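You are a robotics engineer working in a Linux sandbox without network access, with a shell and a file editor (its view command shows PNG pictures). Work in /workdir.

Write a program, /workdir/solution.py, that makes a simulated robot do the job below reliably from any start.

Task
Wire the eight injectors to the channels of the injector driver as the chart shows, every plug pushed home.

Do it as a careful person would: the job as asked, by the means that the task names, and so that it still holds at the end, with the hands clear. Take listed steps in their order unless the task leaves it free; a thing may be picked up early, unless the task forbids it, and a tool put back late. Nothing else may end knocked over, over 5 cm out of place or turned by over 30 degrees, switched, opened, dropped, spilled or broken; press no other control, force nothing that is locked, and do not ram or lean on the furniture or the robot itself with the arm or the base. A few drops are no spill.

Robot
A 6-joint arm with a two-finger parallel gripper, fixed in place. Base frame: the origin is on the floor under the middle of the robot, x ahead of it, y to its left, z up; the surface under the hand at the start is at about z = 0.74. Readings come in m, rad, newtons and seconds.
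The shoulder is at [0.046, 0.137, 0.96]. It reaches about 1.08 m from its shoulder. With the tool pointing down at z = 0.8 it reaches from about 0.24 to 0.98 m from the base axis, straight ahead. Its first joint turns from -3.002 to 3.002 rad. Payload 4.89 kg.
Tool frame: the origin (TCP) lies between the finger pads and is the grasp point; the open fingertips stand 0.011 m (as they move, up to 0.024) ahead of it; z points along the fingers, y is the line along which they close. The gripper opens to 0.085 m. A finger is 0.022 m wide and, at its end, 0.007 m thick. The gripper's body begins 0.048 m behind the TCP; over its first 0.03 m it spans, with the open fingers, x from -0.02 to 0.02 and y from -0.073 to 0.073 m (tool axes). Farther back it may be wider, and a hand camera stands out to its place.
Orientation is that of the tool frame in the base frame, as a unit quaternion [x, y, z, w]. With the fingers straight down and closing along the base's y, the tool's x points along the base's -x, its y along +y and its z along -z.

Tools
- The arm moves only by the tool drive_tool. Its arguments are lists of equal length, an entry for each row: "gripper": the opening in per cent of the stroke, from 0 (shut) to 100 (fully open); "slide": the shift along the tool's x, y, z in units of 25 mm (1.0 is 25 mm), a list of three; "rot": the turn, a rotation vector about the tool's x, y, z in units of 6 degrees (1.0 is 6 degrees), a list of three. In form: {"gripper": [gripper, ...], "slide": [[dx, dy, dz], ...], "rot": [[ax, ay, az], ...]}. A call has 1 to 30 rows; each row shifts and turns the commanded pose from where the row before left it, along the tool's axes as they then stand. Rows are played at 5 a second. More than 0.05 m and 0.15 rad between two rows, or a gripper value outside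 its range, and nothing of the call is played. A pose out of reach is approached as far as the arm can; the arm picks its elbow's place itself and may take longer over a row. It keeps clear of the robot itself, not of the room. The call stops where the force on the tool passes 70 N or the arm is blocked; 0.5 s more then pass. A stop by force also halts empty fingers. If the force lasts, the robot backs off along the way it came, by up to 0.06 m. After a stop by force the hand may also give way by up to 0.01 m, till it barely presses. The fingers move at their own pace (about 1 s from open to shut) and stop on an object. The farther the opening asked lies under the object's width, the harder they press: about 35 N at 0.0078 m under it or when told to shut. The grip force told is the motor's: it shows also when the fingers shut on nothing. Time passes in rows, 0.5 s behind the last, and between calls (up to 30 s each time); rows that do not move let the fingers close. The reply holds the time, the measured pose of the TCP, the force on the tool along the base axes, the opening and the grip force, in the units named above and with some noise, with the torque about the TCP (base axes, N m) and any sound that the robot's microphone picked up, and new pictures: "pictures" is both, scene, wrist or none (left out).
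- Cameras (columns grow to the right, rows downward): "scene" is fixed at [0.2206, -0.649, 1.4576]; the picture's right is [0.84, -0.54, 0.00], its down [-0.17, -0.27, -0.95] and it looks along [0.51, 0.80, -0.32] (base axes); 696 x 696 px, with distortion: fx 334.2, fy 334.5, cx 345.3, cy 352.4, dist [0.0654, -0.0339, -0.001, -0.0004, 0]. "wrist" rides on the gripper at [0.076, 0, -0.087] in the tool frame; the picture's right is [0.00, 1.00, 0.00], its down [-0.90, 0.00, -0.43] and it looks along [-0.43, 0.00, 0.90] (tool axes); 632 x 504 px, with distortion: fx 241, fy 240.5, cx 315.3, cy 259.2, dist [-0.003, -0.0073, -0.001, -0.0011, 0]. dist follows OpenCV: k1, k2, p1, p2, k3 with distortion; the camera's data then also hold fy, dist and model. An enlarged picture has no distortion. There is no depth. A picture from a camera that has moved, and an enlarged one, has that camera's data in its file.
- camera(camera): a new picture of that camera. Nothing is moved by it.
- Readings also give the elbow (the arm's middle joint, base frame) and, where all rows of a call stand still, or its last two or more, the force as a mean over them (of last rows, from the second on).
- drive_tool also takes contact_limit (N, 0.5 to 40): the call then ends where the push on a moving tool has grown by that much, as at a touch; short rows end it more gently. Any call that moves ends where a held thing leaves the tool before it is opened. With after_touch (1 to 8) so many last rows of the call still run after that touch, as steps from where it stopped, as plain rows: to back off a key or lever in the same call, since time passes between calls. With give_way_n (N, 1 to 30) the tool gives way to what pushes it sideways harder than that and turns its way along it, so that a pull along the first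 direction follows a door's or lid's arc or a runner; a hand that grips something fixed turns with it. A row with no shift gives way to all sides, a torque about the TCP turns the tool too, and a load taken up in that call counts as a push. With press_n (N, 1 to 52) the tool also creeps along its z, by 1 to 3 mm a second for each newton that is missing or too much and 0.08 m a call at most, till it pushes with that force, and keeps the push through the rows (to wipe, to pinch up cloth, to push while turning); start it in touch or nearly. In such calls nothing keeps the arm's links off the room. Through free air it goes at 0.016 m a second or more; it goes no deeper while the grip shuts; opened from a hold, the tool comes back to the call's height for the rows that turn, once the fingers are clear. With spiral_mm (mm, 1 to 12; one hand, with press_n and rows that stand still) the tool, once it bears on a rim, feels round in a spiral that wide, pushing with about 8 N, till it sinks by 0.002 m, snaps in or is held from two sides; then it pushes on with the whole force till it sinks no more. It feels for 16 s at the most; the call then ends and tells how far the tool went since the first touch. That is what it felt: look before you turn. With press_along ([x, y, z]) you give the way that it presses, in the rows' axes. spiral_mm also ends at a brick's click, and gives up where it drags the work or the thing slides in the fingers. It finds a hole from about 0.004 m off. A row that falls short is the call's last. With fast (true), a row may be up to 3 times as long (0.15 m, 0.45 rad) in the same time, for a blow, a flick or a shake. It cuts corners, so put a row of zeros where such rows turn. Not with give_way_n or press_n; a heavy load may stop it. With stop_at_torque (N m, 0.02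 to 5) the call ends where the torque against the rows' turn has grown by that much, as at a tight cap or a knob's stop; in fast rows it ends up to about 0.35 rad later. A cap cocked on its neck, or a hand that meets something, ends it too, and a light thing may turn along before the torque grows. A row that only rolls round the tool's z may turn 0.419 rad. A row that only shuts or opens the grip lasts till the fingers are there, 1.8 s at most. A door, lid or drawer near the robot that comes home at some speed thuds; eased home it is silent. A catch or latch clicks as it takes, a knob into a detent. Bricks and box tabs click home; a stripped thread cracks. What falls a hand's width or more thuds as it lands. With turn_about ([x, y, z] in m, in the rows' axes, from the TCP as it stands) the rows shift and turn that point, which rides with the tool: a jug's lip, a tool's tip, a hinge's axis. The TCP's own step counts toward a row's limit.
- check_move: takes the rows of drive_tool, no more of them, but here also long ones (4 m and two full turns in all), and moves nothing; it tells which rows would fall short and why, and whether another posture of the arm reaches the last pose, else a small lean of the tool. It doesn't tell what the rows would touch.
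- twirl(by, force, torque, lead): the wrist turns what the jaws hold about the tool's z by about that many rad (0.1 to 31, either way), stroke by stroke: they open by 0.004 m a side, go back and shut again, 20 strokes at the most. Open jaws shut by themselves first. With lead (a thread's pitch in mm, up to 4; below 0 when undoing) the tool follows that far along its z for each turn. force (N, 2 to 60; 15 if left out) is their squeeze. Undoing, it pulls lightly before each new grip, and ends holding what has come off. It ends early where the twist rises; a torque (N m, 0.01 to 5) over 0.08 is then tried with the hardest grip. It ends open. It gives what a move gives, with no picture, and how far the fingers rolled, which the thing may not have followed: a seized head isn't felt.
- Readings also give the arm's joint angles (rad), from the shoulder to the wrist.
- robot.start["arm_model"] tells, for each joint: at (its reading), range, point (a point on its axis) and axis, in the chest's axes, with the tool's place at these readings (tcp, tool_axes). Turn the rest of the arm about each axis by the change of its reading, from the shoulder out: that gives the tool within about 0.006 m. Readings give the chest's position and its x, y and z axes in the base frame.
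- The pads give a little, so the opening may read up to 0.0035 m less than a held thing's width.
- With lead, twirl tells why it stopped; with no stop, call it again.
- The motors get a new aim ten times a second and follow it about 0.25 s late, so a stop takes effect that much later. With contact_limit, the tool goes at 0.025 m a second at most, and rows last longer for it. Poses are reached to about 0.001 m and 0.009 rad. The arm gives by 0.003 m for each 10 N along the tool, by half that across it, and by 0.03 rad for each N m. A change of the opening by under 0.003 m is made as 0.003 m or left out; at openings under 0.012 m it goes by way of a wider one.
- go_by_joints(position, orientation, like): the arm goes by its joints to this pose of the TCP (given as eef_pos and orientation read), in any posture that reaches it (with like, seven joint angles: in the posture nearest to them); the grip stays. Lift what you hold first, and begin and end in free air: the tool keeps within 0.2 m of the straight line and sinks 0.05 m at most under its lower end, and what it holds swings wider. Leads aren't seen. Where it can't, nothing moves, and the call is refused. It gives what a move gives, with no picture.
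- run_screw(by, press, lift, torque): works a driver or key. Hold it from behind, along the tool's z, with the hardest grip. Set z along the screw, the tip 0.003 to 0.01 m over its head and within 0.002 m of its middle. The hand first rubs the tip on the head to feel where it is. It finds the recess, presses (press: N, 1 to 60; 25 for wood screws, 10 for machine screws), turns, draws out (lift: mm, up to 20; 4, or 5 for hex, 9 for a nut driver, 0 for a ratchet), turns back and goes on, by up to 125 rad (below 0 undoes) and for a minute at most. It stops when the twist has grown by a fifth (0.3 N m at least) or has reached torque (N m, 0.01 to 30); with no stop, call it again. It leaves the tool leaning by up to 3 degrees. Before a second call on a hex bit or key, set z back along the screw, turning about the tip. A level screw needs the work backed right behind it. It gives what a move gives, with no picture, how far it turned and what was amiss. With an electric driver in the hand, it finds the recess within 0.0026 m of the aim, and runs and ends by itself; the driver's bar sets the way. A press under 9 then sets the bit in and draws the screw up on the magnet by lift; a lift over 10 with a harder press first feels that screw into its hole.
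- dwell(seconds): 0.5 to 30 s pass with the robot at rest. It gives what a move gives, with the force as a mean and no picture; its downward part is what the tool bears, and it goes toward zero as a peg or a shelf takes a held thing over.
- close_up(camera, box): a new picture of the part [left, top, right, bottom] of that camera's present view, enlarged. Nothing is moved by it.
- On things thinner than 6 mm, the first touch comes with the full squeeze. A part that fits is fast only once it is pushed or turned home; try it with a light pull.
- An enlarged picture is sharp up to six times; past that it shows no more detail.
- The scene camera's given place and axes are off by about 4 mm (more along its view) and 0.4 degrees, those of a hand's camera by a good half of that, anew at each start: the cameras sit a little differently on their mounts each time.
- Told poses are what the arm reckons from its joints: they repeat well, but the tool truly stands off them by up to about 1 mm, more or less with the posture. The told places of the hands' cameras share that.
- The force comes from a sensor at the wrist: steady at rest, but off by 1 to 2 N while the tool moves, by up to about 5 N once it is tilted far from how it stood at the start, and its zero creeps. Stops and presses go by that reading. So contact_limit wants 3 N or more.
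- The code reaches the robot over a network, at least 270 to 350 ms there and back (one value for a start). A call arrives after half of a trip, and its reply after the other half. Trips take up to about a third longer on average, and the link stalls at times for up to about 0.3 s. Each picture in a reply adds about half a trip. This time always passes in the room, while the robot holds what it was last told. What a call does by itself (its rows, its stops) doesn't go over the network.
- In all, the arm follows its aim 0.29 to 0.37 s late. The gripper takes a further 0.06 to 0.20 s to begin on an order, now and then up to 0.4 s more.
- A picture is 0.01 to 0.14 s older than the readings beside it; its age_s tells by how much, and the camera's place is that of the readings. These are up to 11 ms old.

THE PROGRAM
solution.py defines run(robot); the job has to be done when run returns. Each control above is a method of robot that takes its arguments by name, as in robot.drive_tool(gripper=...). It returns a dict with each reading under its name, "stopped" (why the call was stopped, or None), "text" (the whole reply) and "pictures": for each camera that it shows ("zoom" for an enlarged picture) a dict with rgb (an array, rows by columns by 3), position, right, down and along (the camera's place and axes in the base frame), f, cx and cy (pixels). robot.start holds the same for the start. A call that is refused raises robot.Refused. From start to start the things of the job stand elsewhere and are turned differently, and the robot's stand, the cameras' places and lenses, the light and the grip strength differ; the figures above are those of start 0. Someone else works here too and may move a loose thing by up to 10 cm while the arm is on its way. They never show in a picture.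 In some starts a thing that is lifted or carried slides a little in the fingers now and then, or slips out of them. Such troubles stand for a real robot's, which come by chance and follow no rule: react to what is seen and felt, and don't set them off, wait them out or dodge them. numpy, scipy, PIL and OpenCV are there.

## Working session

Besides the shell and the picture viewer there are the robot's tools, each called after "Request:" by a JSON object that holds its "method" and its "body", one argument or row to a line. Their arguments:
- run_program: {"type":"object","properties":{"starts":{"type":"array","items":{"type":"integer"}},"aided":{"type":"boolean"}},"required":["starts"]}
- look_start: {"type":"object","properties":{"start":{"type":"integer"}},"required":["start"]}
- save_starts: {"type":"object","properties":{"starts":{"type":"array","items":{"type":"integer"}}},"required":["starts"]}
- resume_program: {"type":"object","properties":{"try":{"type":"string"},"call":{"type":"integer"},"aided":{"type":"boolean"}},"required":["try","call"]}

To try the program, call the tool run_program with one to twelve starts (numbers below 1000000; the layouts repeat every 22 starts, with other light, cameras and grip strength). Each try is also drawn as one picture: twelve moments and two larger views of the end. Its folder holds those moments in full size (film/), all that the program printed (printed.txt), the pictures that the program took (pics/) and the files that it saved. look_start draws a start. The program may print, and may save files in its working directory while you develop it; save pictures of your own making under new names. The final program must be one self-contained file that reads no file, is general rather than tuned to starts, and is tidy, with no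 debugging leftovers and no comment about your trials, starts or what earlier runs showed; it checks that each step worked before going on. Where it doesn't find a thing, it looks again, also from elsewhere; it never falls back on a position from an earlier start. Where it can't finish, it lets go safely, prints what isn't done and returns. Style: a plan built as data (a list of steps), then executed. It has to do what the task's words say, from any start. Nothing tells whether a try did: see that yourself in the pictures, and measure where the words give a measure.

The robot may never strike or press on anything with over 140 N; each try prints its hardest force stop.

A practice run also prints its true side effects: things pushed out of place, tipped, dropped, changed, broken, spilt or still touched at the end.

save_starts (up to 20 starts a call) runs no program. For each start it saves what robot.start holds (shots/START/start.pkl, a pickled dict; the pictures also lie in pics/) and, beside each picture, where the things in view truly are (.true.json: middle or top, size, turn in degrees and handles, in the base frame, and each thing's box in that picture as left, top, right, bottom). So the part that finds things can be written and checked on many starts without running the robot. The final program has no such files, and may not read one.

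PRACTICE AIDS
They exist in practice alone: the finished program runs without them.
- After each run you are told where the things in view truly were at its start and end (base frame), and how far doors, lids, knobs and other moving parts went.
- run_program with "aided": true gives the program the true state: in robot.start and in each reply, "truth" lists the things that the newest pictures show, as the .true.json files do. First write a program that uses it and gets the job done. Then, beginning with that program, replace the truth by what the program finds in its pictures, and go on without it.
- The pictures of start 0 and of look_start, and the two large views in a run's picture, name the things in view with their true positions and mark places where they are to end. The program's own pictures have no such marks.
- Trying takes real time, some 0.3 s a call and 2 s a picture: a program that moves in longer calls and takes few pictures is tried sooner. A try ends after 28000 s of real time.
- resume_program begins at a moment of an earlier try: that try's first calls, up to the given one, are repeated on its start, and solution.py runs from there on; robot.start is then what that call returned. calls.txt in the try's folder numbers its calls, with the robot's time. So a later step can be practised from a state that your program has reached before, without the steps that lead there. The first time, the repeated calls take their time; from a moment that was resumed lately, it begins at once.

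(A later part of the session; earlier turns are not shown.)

```bash
cd /workdir && cat src/30_rig.py src/40_plugs.py
```

```text
# --------------------------------------------------------------------------- the rig
# Its frame stands on the table under the middle of the driver's front: x into the sockets, y to
# the left (channel A, injector 1), z up.

TABLE_Z = 0.74
CHANNELS = "ABCDEFGH"
SOCKET_Y = (3.5 - np.arange(8)) * 0.046
SOCKET_XZ = {"pin": (0.0, 0.030), "flat": (0.090, 0.146)}
DRIVER_TOP = 0.064
RIG_BOXES = (((0.0, -0.188, 0.0), (0.06, 0.188, DRIVER_TOP)), ((0.004, -0.211, 0.0), (0.15, 0.211, 0.009)),
             ((0.09, -0.195, 0.0), (0.155, 0.195, 0.10)), ((0.09, -0.178, 0.10), (0.16, 0.178, 0.175)))
GREY = np.ones(3) / np.sqrt(3)
REDDER = np.array([0.0, -1.0, -1.0]) / np.sqrt(2)


def socket_place(kind, index):
    x, z = SOCKET_XZ[kind]
    return np.array([x, SOCKET_Y[index], z])


def spot_driver(view):
    """A rough frame of the rig from the driver's pale top and blue label, and how well they match."""
    step = 0.004
    axis = span(0.9, step)
    plane = Frame([*view.eye[:2], TABLE_Z + DRIVER_TOP], np.eye(3))
    tone, seen = view.flat(plane, axis, axis)
    cues = np.dstack([tone.mean(2), tone[..., 2] - tone[..., 0], seen]).astype(np.float32)
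    zones = {"top": grid([0.006, 0.03], np.linspace(-0.18, 0.18, 12)),
             "ends": grid([0.045], [-0.175, -0.15, -0.125, 0.125, 0.15, 0.175]),
             "label": grid([0.045], np.linspace(-0.1, 0.1, 10)),
             "rail": grid([0.11, 0.13], np.linspace(-0.18, 0.18, 8)),
             "table": np.vstack([grid([-0.05], np.linspace(-0.12, 0.12, 6)), grid([0.01, 0.03], [-0.22, 0.22])])}

    def match(poses):
        cos, sin = np.cos(poses[:, 2:]), np.sin(poses[:, 2:])
        light, blue, share = {}, {}, 1.0
        for name, (x, y) in ((name, zone.T) for name, zone in zones.items()):
            places = np.stack([poses[:, 1:2] + sin * x + cos * y, poses[:, :1] + cos * x - sin * y], -1)
            light[name], blue[name], inside = sample(cues, (places - axis[0]) / step).T
            share = share * inside.mean(0)
        pale, tint = light["top"].mean(0), blue["top"].mean(0)
        tests = [1 - np.abs(light["top"] - pale) / 0.5, 1 - np.abs(blue["top"] - tint) / 0.3,
                 1 - np.abs(light["ends"] - pale) / 0.5, (blue["label"] - tint) / 0.4,
                 (pale - light["rail"]) / 0.8, (blue["rail"] - tint + 0.2) / 0.6, (tint - blue["table"]) / 0.3]
        return share * np.prod([np.clip(test, 0, 1).mean(0) for test in tests], 0) ** 0.5

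    bluer = np.where(seen, cues[..., 1] - cv2.blur(cues[..., 1], (15, 15)), 0)[::2, ::2]
    labels = axis[2 * np.column_stack(np.unravel_index(np.argsort(-bluer, None)[:700], bluer.shape))]
    headings = np.radians(np.arange(0, 360, 5))
    poses = np.column_stack([np.repeat(labels, len(headings), 0), np.tile(headings, len(labels))])
    poses[:, :2] -= 0.045 * np.column_stack([np.cos(poses[:, 2]), np.sin(poses[:, 2])])
    nearby = grid(span(0.012, 0.003), span(0.012, 0.003), np.radians(span(4, 1)))
    poses = (poses[np.argsort(-match(poses))[:12], None] + nearby).reshape(-1, 3)
    scores = match(poses)
    x, y, heading = poses[scores.argmax()]
    return Frame(plane.to_base([x, y, -DRIVER_TOP]), attitude(heading)), float(scores.max())


def socket_outline(kind):
    """The edges of a socket's mark about its middle, and how the colour changes across them, inwards."""
    if kind == "pin":
        edges = [(arc(np.zeros(3), [0, r, 0], [0, 0, r], np.radians(np.arange(0, 360, 10))), change)
                 for r, change in ((0.0087, REDDER), (0.0055, -REDDER))]
    else:
        edges = [(along_line([[0, w, -h], [0, w, h], [0, -w, h], [0, -w, -h], [0, w, -h]], MM), change)
                 for w, h, change in ((0.0071, 0.00465, GREY), (0.0058, 0.00315, -GREY))]
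    return stacked([(points, directions, np.tile(change, (len(points), 1))) for (points, directions), change in edges])


def fit_rig(view, rough):
    """The rig's frame from the eight red rings, and the share of their edges found."""
    points, directions, change = socket_outline("pin")
    points, directions, change = stacked([(points + socket_place("pin", k), directions, change) for k in range(8)])

    def frame(values):
        return Frame(rough.to_base(values[:3]), attitude(rough.heading + values[3]))

    def model(values):
        rig = frame(values)
        return rig.to_base(points), directions @ rig.axes.T, change

    values, found = fit_edges(view, model, np.zeros(4), [0.01, 0.01, 0.002, 0.06], (25, 20, 15, 10, 6, 4, 2, 1.5))
    return frame(values * [1, 1, 0, 1]), found


def fit_socket(view, socket, kind, hand, gap):
    """A socket's frame as it shows between the fingers, and the share of its edges found."""
    points, directions, change = socket_outline(kind)
    points, directions = socket.to_base(points), directions @ socket.axes.T
    shown = np.abs(hand.from_base(points)[:, 1]) < gap / 2
    shift, found = fit_edges(view, lambda shift: (points[shown] + shift, directions[shown], change[shown]),
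                             np.zeros(3), [0.0015] * 3, (20, 12, 6, 3, 2), floor=0.012)
    return shifted(socket, shift), found


# --------------------------------------------------------------------------- the chart
# Its frame lies in the middle of its lower edge: x up its face, y to the left, z out of its face.

CHART_SIZE, CHART_LEAN = (0.302, 0.424), np.radians(60)
CHART_Y = 0.1145 - 0.0426 * np.arange(8)
LETTER_ROW, NUMBER_ROW, STUB = 0.1355, 0.228, 0.0235


def find_chart(view, rig):
    """The chart's frame from its rows of red squares and black discs, and how well they match."""
    zones = {"red": grid(LETTER_ROW + np.array([-0.013, 0.013]), np.r_[CHART_Y - 0.014, CHART_Y + 0.014], [0]),
             "black": grid([NUMBER_ROW], np.r_[CHART_Y - 0.0135, CHART_Y + 0.0135], [0]),
             "pale": np.vstack([grid([0.06, LETTER_ROW + 0.023], CHART_Y, [0]),
                                grid([LETTER_ROW, NUMBER_ROW], np.r_[CHART_Y + 0.0213, CHART_Y[-1] - 0.023], [0])])}
    poses = grid(np.arange(0.16, 0.42, 0.008), span(0.27, 0.006), np.radians(span(30, 5)))
    for keep, step in ((20, 0.003), (3, 0.001), (1, 0.0005), (1, 0)):
        origins, axes = rig.to_base(poses * [1, 1, 0]), attitude(rig.heading + poses[:, 2], CHART_LEAN)
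        red, black, pale = (sample(view.tone, view.project(origins[:, None] + zone @ axes.transpose(0, 2, 1)))
                            for zone in zones.values())
        paper = pale.mean(1, keepdims=True)
        red, black, pale = red - paper, black - paper, pale - paper
        tests = [(red[..., 0] - red[..., 1]) / 0.8, -black[..., 0] / 0.9, 1 + pale[..., 1] / 0.7]
        scores = np.prod([np.clip(test, 0, 1).mean(1) for test in tests], 0)
        best = np.argsort(-scores)[:keep]
        poses = (poses[best, None] + step * grid(span(2, 1), span(2, 1), span(12, 6))).reshape(-1, 3)
    return Frame(origins[best[0]], axes[best[0]]), float(scores[best[0]])


def read_chart(view, chart):
    """The injector that each channel's line leads to, or None if the lines are not clear."""
    step = MM / 2
    rows, columns = np.arange(LETTER_ROW + 0.015, NUMBER_ROW - 0.015, step), span(0.2, step)
    green = view.flat(chart, rows, columns)[0][..., 1]
    ink = ndimage.maximum_filter(ndimage.grey_closing(green, 15) - green, 3) > 0.25
    parts = np.linspace(0.05, 0.95, 60)
    x = LETTER_ROW + STUB + parts * (NUMBER_ROW - LETTER_ROW - 2 * STUB)
    y = CHART_Y[:, None, None] * (1 - parts) + CHART_Y[None, :, None] * parts
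    readings = []
    for up, left in grid(span(0.003, step), span(0.003, step)):
        drawn = ink[np.rint((x + up - rows[0]) / step).astype(int),
                    np.rint((y + left - columns[0]) / step).astype(int)].mean(2)
        channels, injectors = optimize.linear_sum_assignment(-drawn)
        readings.append((drawn[channels, injectors].min(), injectors.tolist()))
    clearness, injectors = max(readings)
    return injectors if clearness > 0.85 else None


# --------------------------------------------------------------------------- plugs
# A plug's frame lies in the middle of its shoulder, with x along the contact.

LEADS = {"red": (0.85, 0.13, 0.11), "blue": (0.13, 0.32, 0.78), "yellow": (0.97, 0.80, 0.10),
         "green": (0.13, 0.62, 0.22), "white": (0.92, 0.92, 0.90), "orange": (0.92, 0.42, 0.08),
         "purple": (0.52, 0.22, 0.70), "black": (0.13, 0.13, 0.14)}
MATERIALS = {"wood": (0.62, 0.50, 0.37), "brass": (0.85, 0.68, 0.28), "steel": (0.66, 0.66, 0.68), **LEADS}
BODY_LENGTH, BOOT_LENGTH, CORD_LENGTH = 0.030, 0.010, 0.34


@dataclass(frozen=True)
class Shape:
    kind: str
    width: float
    height: float
    taper: float
    contact: tuple
    metal: str


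PIN = Shape("pin", 0.013, 0.013, 0.0005, (0.016, 0.004, 0.004), "brass")
FLAT = Shape("flat", 0.017, 0.013, 0.0, (0.010, 0.011, 0.006), "steel")
FLAT_ON_EDGE = Shape("flat", 0.013, 0.017, 0.0, (0.010, 0.006, 0.011), "steel")
CORD = Shape("cord", 0.004, 0.004, 0.0, (0.0, 0.0, 0.0), "")
WAYS_TO_LIE = ((PIN, 0.0, 1.0), (FLAT, 0.0, 1.0), (FLAT_ON_EDGE, 0.0, 0.85),
               (PIN, -0.22, 0.8), (PIN, 0.22, 0.8), (FLAT, -0.22, 0.8), (FLAT, 0.22, 0.8))


@dataclass
class Plug:
    colour: str
    shape: Shape
    frame: Frame
    score: float

    @property
    def name(self):
        return f"{self.colour} {self.shape.kind} plug"

    @property
    def middle(self):
        return self.frame.to_base([-BODY_LENGTH / 2, 0, 0])

    @property
    def parts(self):
        """The plug, its nose and the cord behind its boot, each as a thing to be gripped like a plug."""
        nose = replace(self.shape, kind="nose")
        return [self] + [Plug(self.colour, shape, shifted(self.frame, ahead * self.frame.ahead), self.score)
                         for shape, ahead in ((nose, 0.016), (CORD, -0.036))]


class Palette:
    """Tells how much a pixel is like each material, given the tone of the bare table."""

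    LOW, STEP, COUNT = np.log(12.0), 0.05, 64

    def __init__(self, wood_tone):
        light = (np.exp(wood_tone) - 12) / MATERIALS["wood"]
        levels = self.LOW + self.STEP * (np.arange(self.COUNT, dtype=np.float32) + 0.5)
        metric = (np.eye(3) - np.outer(GREY, GREY)) / 0.09 + np.outer(GREY, GREY) / 0.25
        cells = (grid(levels, levels, levels) @ metric).astype(np.float32)
        likeness = {}
        for name, albedo in MATERIALS.items():
            darkest = {"wood": 0.5, "white": 0.6, "steel": 0.45}.get(name, 0.4)
            shine = {"wood": 0.012, "brass": 0.012, "black": 0.05}.get(name, 0.14)
            shade, gloss = grid(np.geomspace(darkest, 1.35, 7), shine * np.linspace(0, 1, 5) ** 2).T[..., None]
            gloss = gloss * np.minimum(shade, 1) ** 3
            colours = np.minimum(light * shade * (np.power(albedo, 2.2) + gloss) ** (1 / 2.2), 255)
            looks = (np.log(colours + 12) @ metric).astype(np.float32)
            cost = (np.sum(looks ** 2, 1) - 2 * cells @ looks.T).min(1) + np.sum(cells ** 2, 1)
            likeness[name] = np.exp(-cost / 2)
        self.tables = {name: value / (value + 0.02 + (name != "wood") * likeness["wood"])
                       for name, value in likeness.items()}

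    def paint(self, view):
        """A map of the view for each material."""
        r, g, b = np.moveaxis(np.clip((view.tone - self.LOW) / self.STEP, 0, self.COUNT - 1).astype(int), -1, 0)
        cells = (r * self.COUNT + g) * self.COUNT + b
        return {name: table[cells] for name, table in self.tables.items()}


def plug_zones(shape):
    """Where a picture of the plug should show what, in its frame."""
    side, top, (length, wide, thick) = shape.width / 2, shape.height / 2, shape.contact
    rim = np.vstack([grid(np.linspace(-0.027, -0.003, 5), [-side - 0.002, side + 0.002]),
                     grid([-0.031, 0.001], [-side + 0.002, side - 0.002])])
    return {"body": grid(np.linspace(-0.028, -0.002, 6), [-side + 0.0018, 0, side - 0.0018], [top]),
            "rim above": np.column_stack([rim, np.full(len(rim), top - MM)]),
            "rim below": np.column_stack([rim, np.full(len(rim), -top + MM)]),
            "contact": grid(length - np.array([0.002, 0.0035, 0.005]), [-wide / 4, wide / 4], [thick / 2]),
            "beside": grid([length * 0.7], [-wide / 2 - 0.0025, wide / 2 + 0.0025], [0.002]),
            "beyond": grid([length + 0.003, length + 0.007], [0], [0]),
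            "boot": grid([-0.039, -0.037, -0.035], [0], [0.003]),
            "cord": grid([-0.049, -0.046, -0.043], [0], [0]),
            "around": grid([-0.04, -0.015, 0.01], [-0.02, 0.02], [-top])}


def likeness(view, maps, colour, shape, origins, axes):
    """For each of these frames, how well the picture shows such a plug there (0 to 1)."""
    zones = plug_zones(shape)

    def seen(zone, material):
        return sample(maps[material], view.project(origins[:, None] + zones[zone] @ axes.transpose(0, 2, 1)))

    rim = 1 - np.minimum(seen("rim above", colour), seen("rim below", colour)).mean(1)
    trim = (0.3 * seen("contact", shape.metal).mean(1) + 0.1 * (1 - seen("beside", "steel").mean(1))
            + 0.15 * (1 - seen("beyond", colour).mean(1)) + 0.2 * seen("boot", "black").mean(1)
            + 0.25 * seen("cord", colour).mean(1))
    table = np.minimum(2.5 * seen("around", "wood").mean(1), 1)
    return seen("body", colour).mean(1) ** 2 * rim ** 2 * (0.1 + 0.9 * trim) * (0.4 + 0.6 * table)


def blobs(view, paint, centre, radius):
    """Places on the table near centre where the paint lies as thick as a plug's body, the thickest first."""
    step = 0.0015
    axis = span(radius, step)
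    plane = Frame([*centre[:2], TABLE_Z + 0.011], np.eye(3))
    paint, seen = view.flat(plane, axis, axis, paint)
    mass = cv2.GaussianBlur(paint * seen, (0, 0), 0.005 / step) - cv2.GaussianBlur(paint, (0, 0), 0.016 / step)
    rows, columns = np.nonzero((mass > 0.2) & (mass == ndimage.maximum_filter(mass, 11)))
    order = np.argsort(-mass[rows, columns])
    return plane.to_base(np.column_stack([axis[rows], axis[columns], 0 * rows]))[order]


def fit_lying_plug(view, maps, colour, place):
    """The plug lying on the table near that place which best explains the picture."""
    fits = []
    for shape, pitch, odds in WAYS_TO_LIE:
        poses = np.array([[*place[:2], 0.0]])
        height = TABLE_Z + (shape.height + BODY_LENGTH * abs(np.sin(pitch))) / 2
        for reach, sway, turn, keep in ((span(0.009, 0.003), span(0.002, 0.002), span(180, 10), 6),
                                        (span(0.002, 0.001), span(0.002, 0.001), span(6, 3), 1),
                                        (span(0.001, 0.0005), span(0.001, 0.0005), span(3, 1), 1)):
            moves = grid(reach, sway, np.radians(turn))
            headings = (poses[:, 2:] + moves[:, 2]).ravel()
            shifts = np.einsum("nij,nj->ni", attitude(headings)[:, :, :2], np.tile(moves[:, :2], (len(poses), 1)))
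            middles = np.repeat(poses * [1, 1, 0], len(moves), 0) + shifts + height * UP
            axes = attitude(headings, pitch)
            origins = middles + BODY_LENGTH / 2 * axes[:, :, 0]
            scores = likeness(view, maps, colour, shape, origins, axes)
            best = np.argsort(-scores)[:keep]
            poses = np.column_stack([middles[best, :2], headings[best]])
        plug = Plug(colour, shape, Frame(origins[best[0]], axes[best[0]]), float(scores[best[0]]))
        fits.append((odds * plug.score, plug))
    return max(fits, key=lambda fit: fit[0])[1]


def plug_outline(shape):
    """The edges of a plug that show from behind and above, as (points, directions): the four that run
    across it, and those along its sides."""
    side, top, (length, wide, thick) = shape.width / 2 - shape.taper, shape.height / 2 - shape.taper, shape.contact
    rear, end, across, bottom = -BODY_LENGTH, -BODY_LENGTH - BOOT_LENGTH, side - 0.002, 0.0004 - top
    ends = [[[-0.0005, -across, top - 0.0005], [-0.0005, across, top - 0.0005]],
            [[rear, -across, top], [rear, across, top]],
            [[length, -wide / 4, thick / 2 - 0.0005], [length, wide / 4, thick / 2 - 0.0005]]]
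    boot_end = arc([end - 0.0003, 0, 0], [0, 0.002, 0], [0, 0, 0.002], np.linspace(0.5, 2.64, 10))
    sides = []
    for s in (1, -1):
        sides += [[[rear + 0.0005, s * 0.0042, bottom], [rear + 0.0005, s * (side - MM), bottom]],
                  [[length - 0.005, s * wide / 2, thick / 2], [length - 0.002, s * wide / 2, thick / 2]],
                  [[rear - 0.002, s * 0.0038, 0], [end + MM, s * 0.0029, 0]],
                  [[-0.007, s * side, top - MM], [-0.002, s * side, top - MM]],
                  [[rear + MM, s * side, 0.002 - top], [rear + MM, s * side, 0]]]
    return [along_line(line, 0.4 * MM) for line in ends] + [boot_end], [along_line(line, 0.4 * MM) for line in sides]


def fit_held_plug(view, hand, held, shape):
    """The plug's frame in the hand as the picture shows it, and how well its edges match (0 to 1)."""
    ends, sides = plug_outline(shape)
    points, directions = stacked(ends + sides)
    weights = np.concatenate([np.full(len(edge), len(edge) ** -0.5) for edge, _ in ends + sides])
    plug = Frame(hand.to_base(held.origin), hand.axes @ held.axes)
    pivot = np.array([-BODY_LENGTH / 2, 0, 0])
    sight = unit((pivot - plug.from_base(view.eye)) * [1, 0, 1])
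    _, normals = view.normals(plug.to_base(points), directions @ plug.axes.T)

    def frame(values):
        axes = attitude(*values[3:])
        return Frame(plug.to_base(pivot + values[:3] - axes @ pivot), plug.axes @ axes)

    def model(values):
        return frame(values).to_base(points), directions @ frame(values).axes.T, np.zeros_like(points)

    across, deep, pitch = grid(span(0.008, 0.0003), span(0.006, 0.002), np.radians(span(18, 1.5))).T
    shifts = np.outer(across, np.cross(sight, [0, 1, 0])) + np.outer(deep, sight)
    moved = (points - pivot) @ attitude(0, pitch).transpose(0, 2, 1) + (pivot + shifts)[:, None]
    scores = view.contrast(view.project(plug.to_base(moved)), normals) @ weights / weights.sum()
    best = np.argmax(scores - 0.03 * np.hypot(np.linalg.norm(shifts, axis=1) / 0.002, pitch / 0.07))
    values, found = fit_edges(view, model, [*shifts[best], 0, pitch[best], 0],
                              [0.0015, 0.0004, 0.0015, 0.02, 0.04, 0.04], (5, 3, 2, 1.5, 1.5), floor=0.012)
    matches = view.contrast(view.project(model(values)[0]) + span(2, 2)[:, None, None] * normals, normals).max(0)
    ends_match = np.sum((matches * weights ** 2)[:len(stacked(ends)[0])]) / len(ends)
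    return Frame(hand.from_base(frame(values).origin), hand.axes.T @ frame(values).axes), min(found, ends_match)


def seat_gap(view, socket, shape):
    """How far the shoulder of a plug stands off its socket, by the edges that run across the plug."""
    shoulder, rear, _, boot_end = plug_outline(shape)[0]
    gap, pitch = grid(np.arange(-0.002, 0.008, 0.0002), np.radians(span(4, 0.5))).T
    scores = -0.3 * np.abs(pitch)
    for points, directions in (shoulder, rear, boot_end):
        _, normals = view.normals(socket.to_base(points), directions @ socket.axes.T)
        moved = points @ attitude(0, pitch).transpose(0, 2, 1) - gap[:, None, None] * [1, 0, 0]
        scores = scores + view.contrast(view.project(socket.to_base(moved)), normals).mean(1)
    return float(gap[scores.argmax()])


def cheapest_way(cost, first, last):
    """The rows and columns of the cheapest way between two cells of a map."""
    cells = np.arange(cost.size).reshape(cost.shape)
    links = [(cells[:-1], cells[1:], 1.0), (cells[:, :-1], cells[:, 1:], 1.0),
             (cells[:-1, :-1], cells[1:, 1:], np.sqrt(2)), (cells[:-1, 1:], cells[1:, :-1], np.sqrt(2))]
    a, b, length = (np.concatenate([np.broadcast_to(link[k], link[0].shape).ravel() for link in links])
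                    for k in range(3))
    graph = sparse.coo_matrix(((cost.flat[a] + cost.flat[b]) * length, (a, b)), (cost.size, cost.size))
    _, onward = dijkstra(graph, directed=False, indices=cells[last], return_predecessors=True)
    way = [cells[first]]
    while way[-1] != cells[last]:
        way.append(onward[way[-1]])
    return np.unravel_index(way, cost.shape)


def trace_lead(view, maps, pin, flat):
    """Follows the cord between two plugs. Gives how far it runs from each before another lead lies
    over it, and whether it touches another lead at all."""
    step = 0.0012
    axis = span(0.26, step)
    ends = np.array([plug.frame.to_base([-BODY_LENGTH - BOOT_LENGTH - 0.005, 0, 0]) for plug in (pin, flat)])
    plane = Frame([*ends.mean(0)[:2], TABLE_Z + 0.004], np.eye(3))
    paints = {colour: view.flat(plane, axis, axis, maps[colour])[0] for colour in LEADS}
    tone, seen = view.flat(plane, axis, axis)
    light = tone.max(2)
    dark = np.clip((cv2.morphologyEx(light, cv2.MORPH_CLOSE, np.ones((9, 9))) - light - 0.35) / 0.2, 0, 1)
    coloured = np.max([paint for colour, paint in paints.items() if colour not in ("black", "white")], 0)
    paints["black"] = np.maximum(paints["black"], dark) * (1 - coloured)
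    own = paints.pop(pin.colour)
    other = np.max(list(paints.values()), 0)
    cells = np.clip(np.rint((plane.from_base(ends)[:, :2] - axis[0]) / step), 0, len(axis) - 1).astype(int)
    way = cheapest_way(1 / np.where(seen, 0.008 + own + 0.04 * other, 0.02), *map(tuple, cells))
    run = np.r_[0, np.cumsum(np.hypot(*np.diff(way)))] * step
    covered = ndimage.binary_opening((own[way] < 0.3) & (other[way] > 0.5), [1, 1])
    covered &= np.minimum(run, run[-1] - run) > 0.003
    beside = ndimage.maximum_filter(ndimage.grey_opening(other * (1 - own), 2), 7)[way]
    touches = covered.any() or (beside[8:-8] > 0.6).any() or abs(run[-1] - CORD_LENGTH) > 0.06
    if not covered.any():
        return {"pin": np.inf, "flat": np.inf}, touches
    return {"pin": run[covered][0], "flat": run[-1] - run[covered][-1]}, touches
```

```bash
cd /workdir && cat src/50_bench.py src/70_job.py
```

```text
# --------------------------------------------------------------------------- the bench

TRAVEL_HEIGHT, LOOP_ROOM, LANE_LENGTH, TABLE_HALF_WIDTH = 0.21, 0.185, 0.24, 0.6
CHART_OUTLOOKS = ((0.09, 0.0, 0.40, 35), (0.05, 0.1, 0.36, 30), (0.05, -0.1, 0.36, 30))
SURE = 0.42
HAND_BALLS = np.array([[x, side * y, z, radius] for side in (1, -1) for x, y, z, radius in (
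    (0.006, 0.016, -0.016, 0.005), (-0.006, 0.016, -0.016, 0.005), (0, 0.016, 0.0, 0.011), (0, 0.028, 0.018, 0.014),
    (0, 0.040, 0.042, 0.016), (0, 0.048, 0.07, 0.02), (0, 0, 0.10, 0.04), (0, 0, 0.15, 0.042), (0, 0, 0.2, 0.045),
    (0, 0, 0.26, 0.065), (-0.08, 0.006, 0.097, 0.026))])


def working_sides(wiring):
    """For each channel the side that its lead is laid out on, 1 for left and -1 for right. A loop sags to
    that side, and would hang before the next socket if its injector were on that side too."""
    lean = np.sign(SOCKET_Y[wiring] - SOCKET_Y)
    splits = [np.where(np.arange(8) < count, 1, -1) for count in (4, 3, 5)]
    return min(splits, key=lambda sides: np.sum(sides == lean))


class Bench:
    """What is known of the workplace, and the looking that finds it out."""

    def __init__(self, arm):
        self.arm = arm
        self.rig = self.chart = self.palette = self.wiring = self.sides = None
        self.seated = {}

    def over_rig(self, x, y, z, pitch=0.0, turn=0.0):
        """A pose of the hand in the rig's frame, angles in degrees."""
        return hand_pose(self.rig.to_base([x, y, z]), self.rig.heading + np.radians(turn), np.radians(pitch))

    def socket(self, kind, index):
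        return Frame(self.rig.to_base(socket_place(kind, index)), self.rig.axes)

    def outwards(self, channel, x, out):
        """A shift in the rig's frame: x towards the driver, and out towards the channel's side."""
        return np.stack([x, out * self.sides[channel]], -1)

    def beside(self, channel, x, out):
        return self.outwards(channel, x, out) + [0, SOCKET_Y[channel]]

    def distance(self, points):
        """How far the points are from the rig, the plugs in it and the chart."""
        boxes = [(self.rig, low, high) for low, high in RIG_BOXES]
        boxes += [(self.socket(*seat), (-0.036, -0.008, -0.007), (0, 0.008, 0.007)) for seat in self.seated]
        if self.chart is not None:
            boxes.append((self.chart, (0, -CHART_SIZE[1] / 2, -0.03), (CHART_SIZE[0], CHART_SIZE[1] / 2, 0.002)))
        local = [(frame.from_base(points), low, high) for frame, low, high in boxes]
        return np.min([np.linalg.norm(p - np.clip(p, low, high), axis=-1) for p, low, high in local], 0)

    def clearance(self, pose):
        return float(np.min(self.distance(pose.to_base(HAND_BALLS[:, :3])) - HAND_BALLS[:, 3]))

    def in_sight(self, view, places):
        """Whether the camera sees each place past the fingers, the rig and the plugs in it."""
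        places = np.atleast_2d(places)[:, None]
        rays = places + np.linspace(0, 1, 100)[:, None] * (view.eye - places)
        x, y, z = np.moveaxis(np.abs(self.arm.pose.from_base(rays) - 0.035 * UP), -1, 0)
        fingers = (x < 0.013) & (y > self.arm.width / 2 - 0.002) & (y < 0.075) & (z < 0.05)
        return (self.distance(rays).min(1) > 0) & ~fingers.any(1)

    def lifted(self, pose):
        """The pose at travelling height, or higher."""
        return self.arm.nearest_reached(shifted(pose, max(0.0, TABLE_Z + TRAVEL_HEIGHT - pose.origin[2]) * UP))

    def climb(self, start):
        """Goes to start and up to travelling height, feeling for a lead that catches on the hand."""
        arm, came_from = self.arm, self.arm.aim
        side = np.sign(self.rig.from_base(start.origin)[1])
        for aside in ([0, 0, 0], [-0.02, 0.04 * side, 0], [-0.08, 0, 0]):
            low = arm.nearest_reached(shifted(start, self.rig.axes @ aside))
            if arm.move(low, self.lifted(low), contact_limit=7):
                return
            if "left the tool" in arm.hitch:
                raise Setback("the plug slipped out of the fingers")
            arm.move(shifted(arm.aim, (came_from.origin - arm.aim.origin)[2] * UP), came_from, contact_limit=12)
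        raise Setback("a lead has caught on the hand")

    def leave_loops(self):
        """If the hand is low among the wired leads, takes it out sideways from under them and up."""
        wired = [SOCKET_Y[index] for kind, index in self.seated
                 if kind == "pin" and ("flat", self.wiring[index]) in self.seated]
        if not wired:
            return
        x, y, z = self.rig.from_base(self.arm.aim.origin)
        right, left = min(wired) - LOOP_ROOM, max(wired) + LOOP_ROOM
        if -0.25 < x < 0 and right - 0.03 < y < left + 0.03 and z < TRAVEL_HEIGHT - 0.02:
            out = min(y, right) if y - right < left - y else max(y, left)
            self.climb(shifted(self.arm.aim, self.rig.axes @ [min(0.0, -0.04 - x), out - y, 0]))

    def travel(self, pose, **options):
        """Takes the empty hand to the pose, over the top of the rig and its leads."""
        arm = self.arm
        if np.linalg.norm(pose.origin - arm.aim.origin) < 0.04 and pose.ahead @ arm.aim.ahead > 0.9:
            return arm.go(pose, **options)
        self.leave_loops()
        stops = [self.lifted(end) for end in (arm.aim, pose) if end.origin[2] < TABLE_Z + TRAVEL_HEIGHT - 0.01]
        arm.go(*stops, pose, **options)

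    def view_from(self, pose, points, margin=0.0):
        self.travel(self.arm.nearest_reached(pose), opening=STROKE, rest=1)
        return self.arm.look(points, margin)

    def find_rig(self):
        """Spots the driver from above, sets the camera right and measures the rig by its rings."""
        arm = self.arm
        azimuth = np.arctan2(*(arm.pose.origin - arm.shoulder)[1::-1])
        arm.go(hand_pose(arm.shoulder + 0.55 * level(azimuth) + 0.18 * UP, arm.pose.heading), opening=STROKE)
        for bearing in (np.clip(azimuth, -0.4, 0.4), 0.5, -0.2, -0.7, 1.0):
            arm.go(hand_pose(arm.shoulder + 0.44 * level(bearing) + 0.28 * UP, bearing, 0.1), rest=1)
            view = arm.look()
            self.rig, score = spot_driver(view)
            if score > 0.33 and self.measure_rig():
                return
        raise Setback("the injector driver was not found")

    def measure_rig(self):
        arm = self.arm
        tips = [[-0.011, -0.05, -0.011], [-0.011, 0.05, -0.011], [0.011, 0, 0.012]]
        self.travel(self.over_rig(-0.13, 0, 0.08), rest=1)
        offset, found = camera_offset(arm.look(arm.pose.to_base(tips), 0.008), arm.pose, arm.width)
        if found < 0.7:
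            return False
        arm.camera_offset = arm.camera_offset + offset
        arm.go(arm.nearest_reached(self.over_rig(-0.08, 0, 0.15, 35)), rest=1)
        view = arm.look([self.socket("pin", k).origin for k in (0, 7)], 0.03)
        self.rig, found = fit_rig(view, self.rig)
        bare = self.rig.to_base(grid(np.linspace(-0.08, -0.015, 10), span(0.13, 0.01), [0]))
        self.palette = Palette(np.median(sample(view.tone, view.project(bare)), 0))
        return found > 0.9

    def spot_chart(self, outlook=CHART_OUTLOOKS[0]):
        """Notes where the chart stands now. False if it does not show."""
        chart, score = find_chart(self.view_from(self.over_rig(*outlook), None), self.rig)
        if score > 0.2:
            self.chart = chart
        return score > 0.2

    def study_chart(self):
        """Finds the chart and reads from it which injector belongs to each channel."""
        for _ in filter(self.spot_chart, CHART_OUTLOOKS):
            view = self.arm.look(self.chart.to_base(grid([LETTER_ROW, NUMBER_ROW], CHART_Y, [0])), 0.04)
            self.wiring = read_chart(view, find_chart(view, self.rig)[0])
            if self.wiring is not None:
                self.sides = working_sides(self.wiring)
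                return
        raise Setback("the chart could not be read")

    def spot_plugs(self, view, maps, colours, centre, radius):
        """Rough places of plug bodies that lie on the table in the view, by colour."""
        ring = 0.022 * np.array([level(angle) for angle in np.radians(np.arange(0, 360, 20))]) - 0.011 * UP
        spots = {}
        for colour in colours:
            places = blobs(view, maps[colour], centre, radius)
            on_table = sample(maps["wood"], view.project(places[:, None] + ring)).mean(1) > 0.25
            on_table &= np.abs(self.rig.from_base(places)[:, 1]) < TABLE_HALF_WIDTH - 0.015
            spots[colour] = places[on_table & self.in_sight(view, places)][:4]
        return {colour: places for colour, places in spots.items() if len(places)}

    def examine(self, colour, place):
        """The plug near that place, from an enlarged picture."""
        view = self.arm.look(place, 0.05)
        plug = fit_lying_plug(view, self.palette.paint(view), colour, place)
        plug.score *= self.in_sight(view, plug.middle)[0]
        return plug

    def overlook(self, x, y):
        """A picture from above of the table round that place of the rig's frame."""
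        place = self.rig.to_base([x, y, 0])
        view = self.view_from(self.over_rig(x + 0.015, y, 0.27), place, 0.17)
        return view, self.palette.paint(view), place

    def loose_plugs(self, view, maps, place, colours):
        """Yields the plugs, by kind, of each lead that shows, the lead nearest the table's front first."""
        spots = self.spot_plugs(view, maps, colours, place, 0.24)
        for colour in sorted(spots, key=lambda colour: self.rig.from_base(spots[colour][:2])[:, 0].mean()):
            plugs = {}
            for spot in spots[colour]:
                if len(plugs) < 2 and all(np.linalg.norm(spot - plug.middle) > 0.015 for plug in plugs.values()):
                    plug = self.examine(colour, spot)
                    if plug.score > SURE:
                        plugs.setdefault(plug.shape.kind, plug)
            if plugs:
                yield plugs

    def lead_ends(self, plugs):
        """For each of a lead's plugs: how far the cord runs from it uncovered, and whether it lies apart."""
        if len(plugs) < 2:
            return [(plug, 0.0, False) for plug in plugs.values()]
        extent = [plug.frame.to_base([x, 0, 0]) for plug in plugs.values() for x in (0, -0.2)]
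        view = self.arm.look(extent, 0.025)
        runs, touches = trace_lead(view, self.palette.paint(view), plugs["pin"], plugs["flat"])
        return [(plug, runs[kind], not touches) for kind, plug in plugs.items()]

    def find_plug(self, colour, kind, channel):
        """That plug, if it lies on the table on the channel's side."""
        for x, out in ((-0.09, 0.19), (0.08, 0.22), (-0.13, 0.0)):
            for plugs in self.loose_plugs(*self.overlook(*self.beside(channel, x, out)), [colour]):
                if kind in plugs:
                    return plugs[kind]
        return None

    def free_lane(self, colour, channel):
        """Two bare places beside the channel, as far apart as the plugs of this lead come to lie."""
        view = self.view_from(self.over_rig(*self.beside(channel, -0.075, 0.19), 0.27), None)
        maps = self.palette.paint(view)
        clutter = cv2.GaussianBlur(np.max([maps[other] for other in LEADS if other != colour], 0), (0, 0), 3) ** 3

        def barest(wanted, choices, patch):
            shifts, patch = (self.outwards(channel, *grid(*(np.arange(low, high + MM, step) for low, high in box)).T)
                             for box, step in ((choices, 0.01), (patch, 0.004)))
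            around = np.insert(wanted + shifts[:, None] + patch, 2, 0.005, axis=2)
            cost = sample(clutter, view.project(self.rig.to_base(around))).mean(1)
            return wanted + shifts[np.argmin(cost + 0.05 * np.linalg.norm(shifts, axis=1))]

        inner = barest(self.beside(channel, -0.09, 0.08), ((-0.05, 0.01), (0, 0.08)), ((-0.032, 0.06), (-0.04, 0.04)))
        outer = [0, inner[1]] + self.outwards(channel, -0.1, LANE_LENGTH)
        return inner, barest(outer, ((-0.05, 0.04), (-0.03, 0.05)), ((-0.036, 0.036), (-0.11, 0.02)))

    def empty_seats(self):
        """Looks over the sockets that were plugged; gives those whose plug shows from nowhere."""
        missing = dict(self.seated)
        top = grid(np.linspace(-0.027, -0.006, 8), span(0.004, 0.002), [PIN.height / 2])
        for x, y in ((0.0, 0.09), (0.0, -0.09), (0.07, 0.0), (-0.04, 0.0), (0.05, 0.16), (0.05, -0.16)):
            if not missing:
                break
            view = self.view_from(self.over_rig(x, y, 0.28, -10), None)
            maps = self.palette.paint(view)
            missing = {seat: colour for seat, colour in missing.items()
                       if sample(maps[colour], view.project(self.socket(*seat).to_base(top))).mean() < 0.4}
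        return list(missing)


# --------------------------------------------------------------------------- the job

ATTEMPTS, ROUNDS = 6, 2


class Job:
    """The steps of the wiring. Each can be repeated, and leaves alone what is done already."""

    def __init__(self, robot):
        self.arm = Arm(robot)
        self.bench = Bench(self.arm)
        self.hand = Hand(self.bench)
        self.troubles = (Setback, robot.Refused)
        self.tries = Counter()

    def lead_options(self, channel, side):
        """Yields the loose plugs on that side of the rig, each with how well its lead would come away
        by it, and whether the lead can be drawn over the table."""
        bench, first = self.bench, side == self.bench.sides[channel]
        loose = [colour for colour in LEADS if colour not in bench.seated.values()]
        for x, y in ((-0.06, 0.22), (0.14, 0.31), (-0.1, 0.38)):
            for plugs in bench.loose_plugs(*bench.overlook(x, side * y), loose):
                if not any(side * bench.rig.from_base(plug.middle)[1] > -0.03 for plug in plugs.values()):
                    continue
                for plug, run, apart in bench.lead_ends(plugs):
                    ahead, aside, _ = bench.rig.from_base(plug.middle)
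                    merit = min(run, 0.4) + 0.1 * (plug.shape is PIN and run > 0.4) - 0.07 * self.tries[plug.name]
                    if self.hand.first_grasp(plug):
                        yield merit, plug, first and apart and (ahead < -0.02 or abs(aside) > 0.22)
                first = False
                if len(plugs) == 2:
                    loose.remove(plug.colour)

    def choose_plug(self, channel):
        """The first pin plug of an uncovered lead, else the plug by which a lead comes away best."""
        begun = self.bench.seated.get(("flat", self.bench.wiring[channel]))
        if begun:
            return self.bench.find_plug(begun, "pin", channel), True
        first = self.bench.sides[channel] if self.tries["pin", channel] else np.sign(SOCKET_Y[channel])
        for side in (first, -first):
            options = []
            for option in self.lead_options(channel, side):
                options.append(option)
                if option[0] > 0.45:
                    break
            if options:
                return max(options, key=lambda option: option[0])[1:]
        return None, False

    def fetch(self, plug, drawable, channel):
        """Brings the plug's lead out from among the others to the channel's side, and keeps hold of it."""
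        hand = self.hand
        hand.resting_place, outer = self.bench.free_lane(plug.colour, channel)
        hand.pick(plug)
        self.tries["pin", channel] += 1
        if plug.shape is not PIN:
            hand.hoist_and_lay(hand.resting_place + self.bench.outwards(channel, -0.02, 0.02), outer)
        elif drawable:
            hand.draw_in()
        else:
            hand.hoist_and_lay(outer, hand.resting_place)

    def plug_channel(self, channel):
        """Takes a loose lead and pushes its pin plug into the channel."""
        hand = self.hand
        if hand.stuck:
            hand.push_stuck_plug()
        if ("pin", channel) in self.bench.seated:
            return
        plug, drawable = self.choose_plug(channel)
        for _ in range(3):
            if plug is None:
                break
            self.tries[plug.name] += 1
            self.fetch(plug, drawable, channel)
            if hand.holds(PIN):
                self.tries[plug.name] -= 1
                hand.bring_to_channel(channel)
                return hand.push_home(channel)
            hand.lay_down()
            plug, drawable = self.bench.find_plug(plug.colour, "pin", channel), True
        raise Setback("no free pin plug was found")

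    def find_flat(self, channel):
        """The flat plug of the channel's lead, if it lies where the hand can get at it."""
        plug = self.bench.find_plug(self.bench.seated["pin", channel], "flat", channel)
        if plug is None or not self.hand.first_grasp(plug):
            return None
        ahead, aside, _ = self.bench.rig.from_base(plug.middle)
        inside = self.bench.sides[channel] * (aside - SOCKET_Y[channel]) < -0.02
        return None if inside and ahead > -0.17 and len(self.bench.seated) > 1 else plug

    def lay_out_again(self, channel):
        """Unplugs the channel's lead, lays it out afresh and plugs it again."""
        hand = self.hand
        hand.resting_place, outer = self.bench.free_lane(self.bench.seated["pin", channel], channel)
        hand.unplug(channel)
        hand.hoist_and_lay(outer, hand.resting_place)
        hand.bring_to_channel(channel)
        hand.push_home(channel)

    def plug_injector(self, channel):
        """Pushes the flat plug of the channel's lead into the injector that the chart gives."""
        hand, injector = self.hand, self.bench.wiring[channel]
        self.plug_channel(channel)
        if ("flat", injector) in self.bench.seated:
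            return
        for _ in range(4):
            self.tries["flat", channel] += 1
            plug = self.find_flat(channel) if self.tries["flat", channel] % 4 else None
            if plug is None:
                self.lay_out_again(channel)
                continue
            hand.resting_place, _ = self.bench.free_lane(plug.colour, channel)
            hand.pick(plug)
            if hand.holds(FLAT):
                hand.bring_to_injector(channel, injector)
                return hand.push_home(injector)
            hand.draw_in()
            hand.lay_down()
        raise Setback("the flat plug does not come to lie within reach")

    def inspect(self):
        """Looks that every plug is still in its socket."""
        self.hand.pops_known = self.arm.heard("pop")
        empty = self.bench.empty_seats()
        for seat in empty:
            del self.bench.seated[seat]
        if empty:
            raise Setback("a plug has come out again")

    def listen(self):
        """Inspects the plugs if one was heard to come out unasked."""
        if self.arm.heard("pop") > self.hand.pops_known:
            self.inspect()

    def succeeds(self, goal, action, *arguments):
        """Tries a step till it has worked, coming free after each setback."""
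        for _ in range(ATTEMPTS):
            try:
                self.listen()
                action(*arguments)
                self.listen()
                return True
            except self.troubles as setback:
                print(f"Setback while trying to {goal}: {setback}")
                self.hand.come_free()
        print(f"Could not {goal}.")
        return False

    def execute(self, plan):
        return all(self.succeeds(*step) for step in plan)

    def withdraw(self):
        """Takes the empty hand up and away from everything."""
        self.bench.travel(self.bench.lifted(shifted(self.arm.aim, 0.05 * UP)))

    def open_pairs(self):
        """The chart's connections that are not made yet."""
        seated = self.bench.seated
        return [f"{CHANNELS[channel]}-{injector + 1}" for channel, injector in enumerate(self.bench.wiring)
                if ("pin", channel) not in seated or ("flat", injector) not in seated]

    def report(self):
        if self.bench.wiring is None:
            print("Not done: no injector is wired.")
        elif self.open_pairs():
            print("Not done: " + ", ".join(self.open_pairs()))
        else:
            print("All eight injectors are wired as the chart shows.")


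def wiring_order(wiring, sides):
    """The channels from the middle outwards, so that no loop hangs in the way; long crossings late."""
    rows, order = [np.flatnonzero(sides > 0)[::-1].tolist(), np.flatnonzero(sides < 0).tolist()], []
    while any(rows):
        order.append(min(filter(None, rows), key=lambda row: abs(wiring[row[0]] - row[0])).pop(0))
    return order


def survey_plan(job):
    return [("find the injector driver", job.bench.find_rig), ("read the chart", job.bench.study_chart)]


def wiring_plan(job):
    wiring, plan = job.bench.wiring, []
    for channel in wiring_order(wiring, job.bench.sides):
        plan += [(f"plug a lead into channel {CHANNELS[channel]}", job.plug_channel, channel),
                 (f"plug that lead into injector {wiring[channel] + 1}", job.plug_injector, channel)]
    return plan + [("see that all plugs are in", job.inspect)]


def run(robot):
    job = Job(robot)
    if job.execute(survey_plan(job)):
        for _ in range(ROUNDS):
            if job.open_pairs():
                job.execute(wiring_plan(job))
    job.execute([("take the hand clear", job.withdraw)])
    job.report()
```

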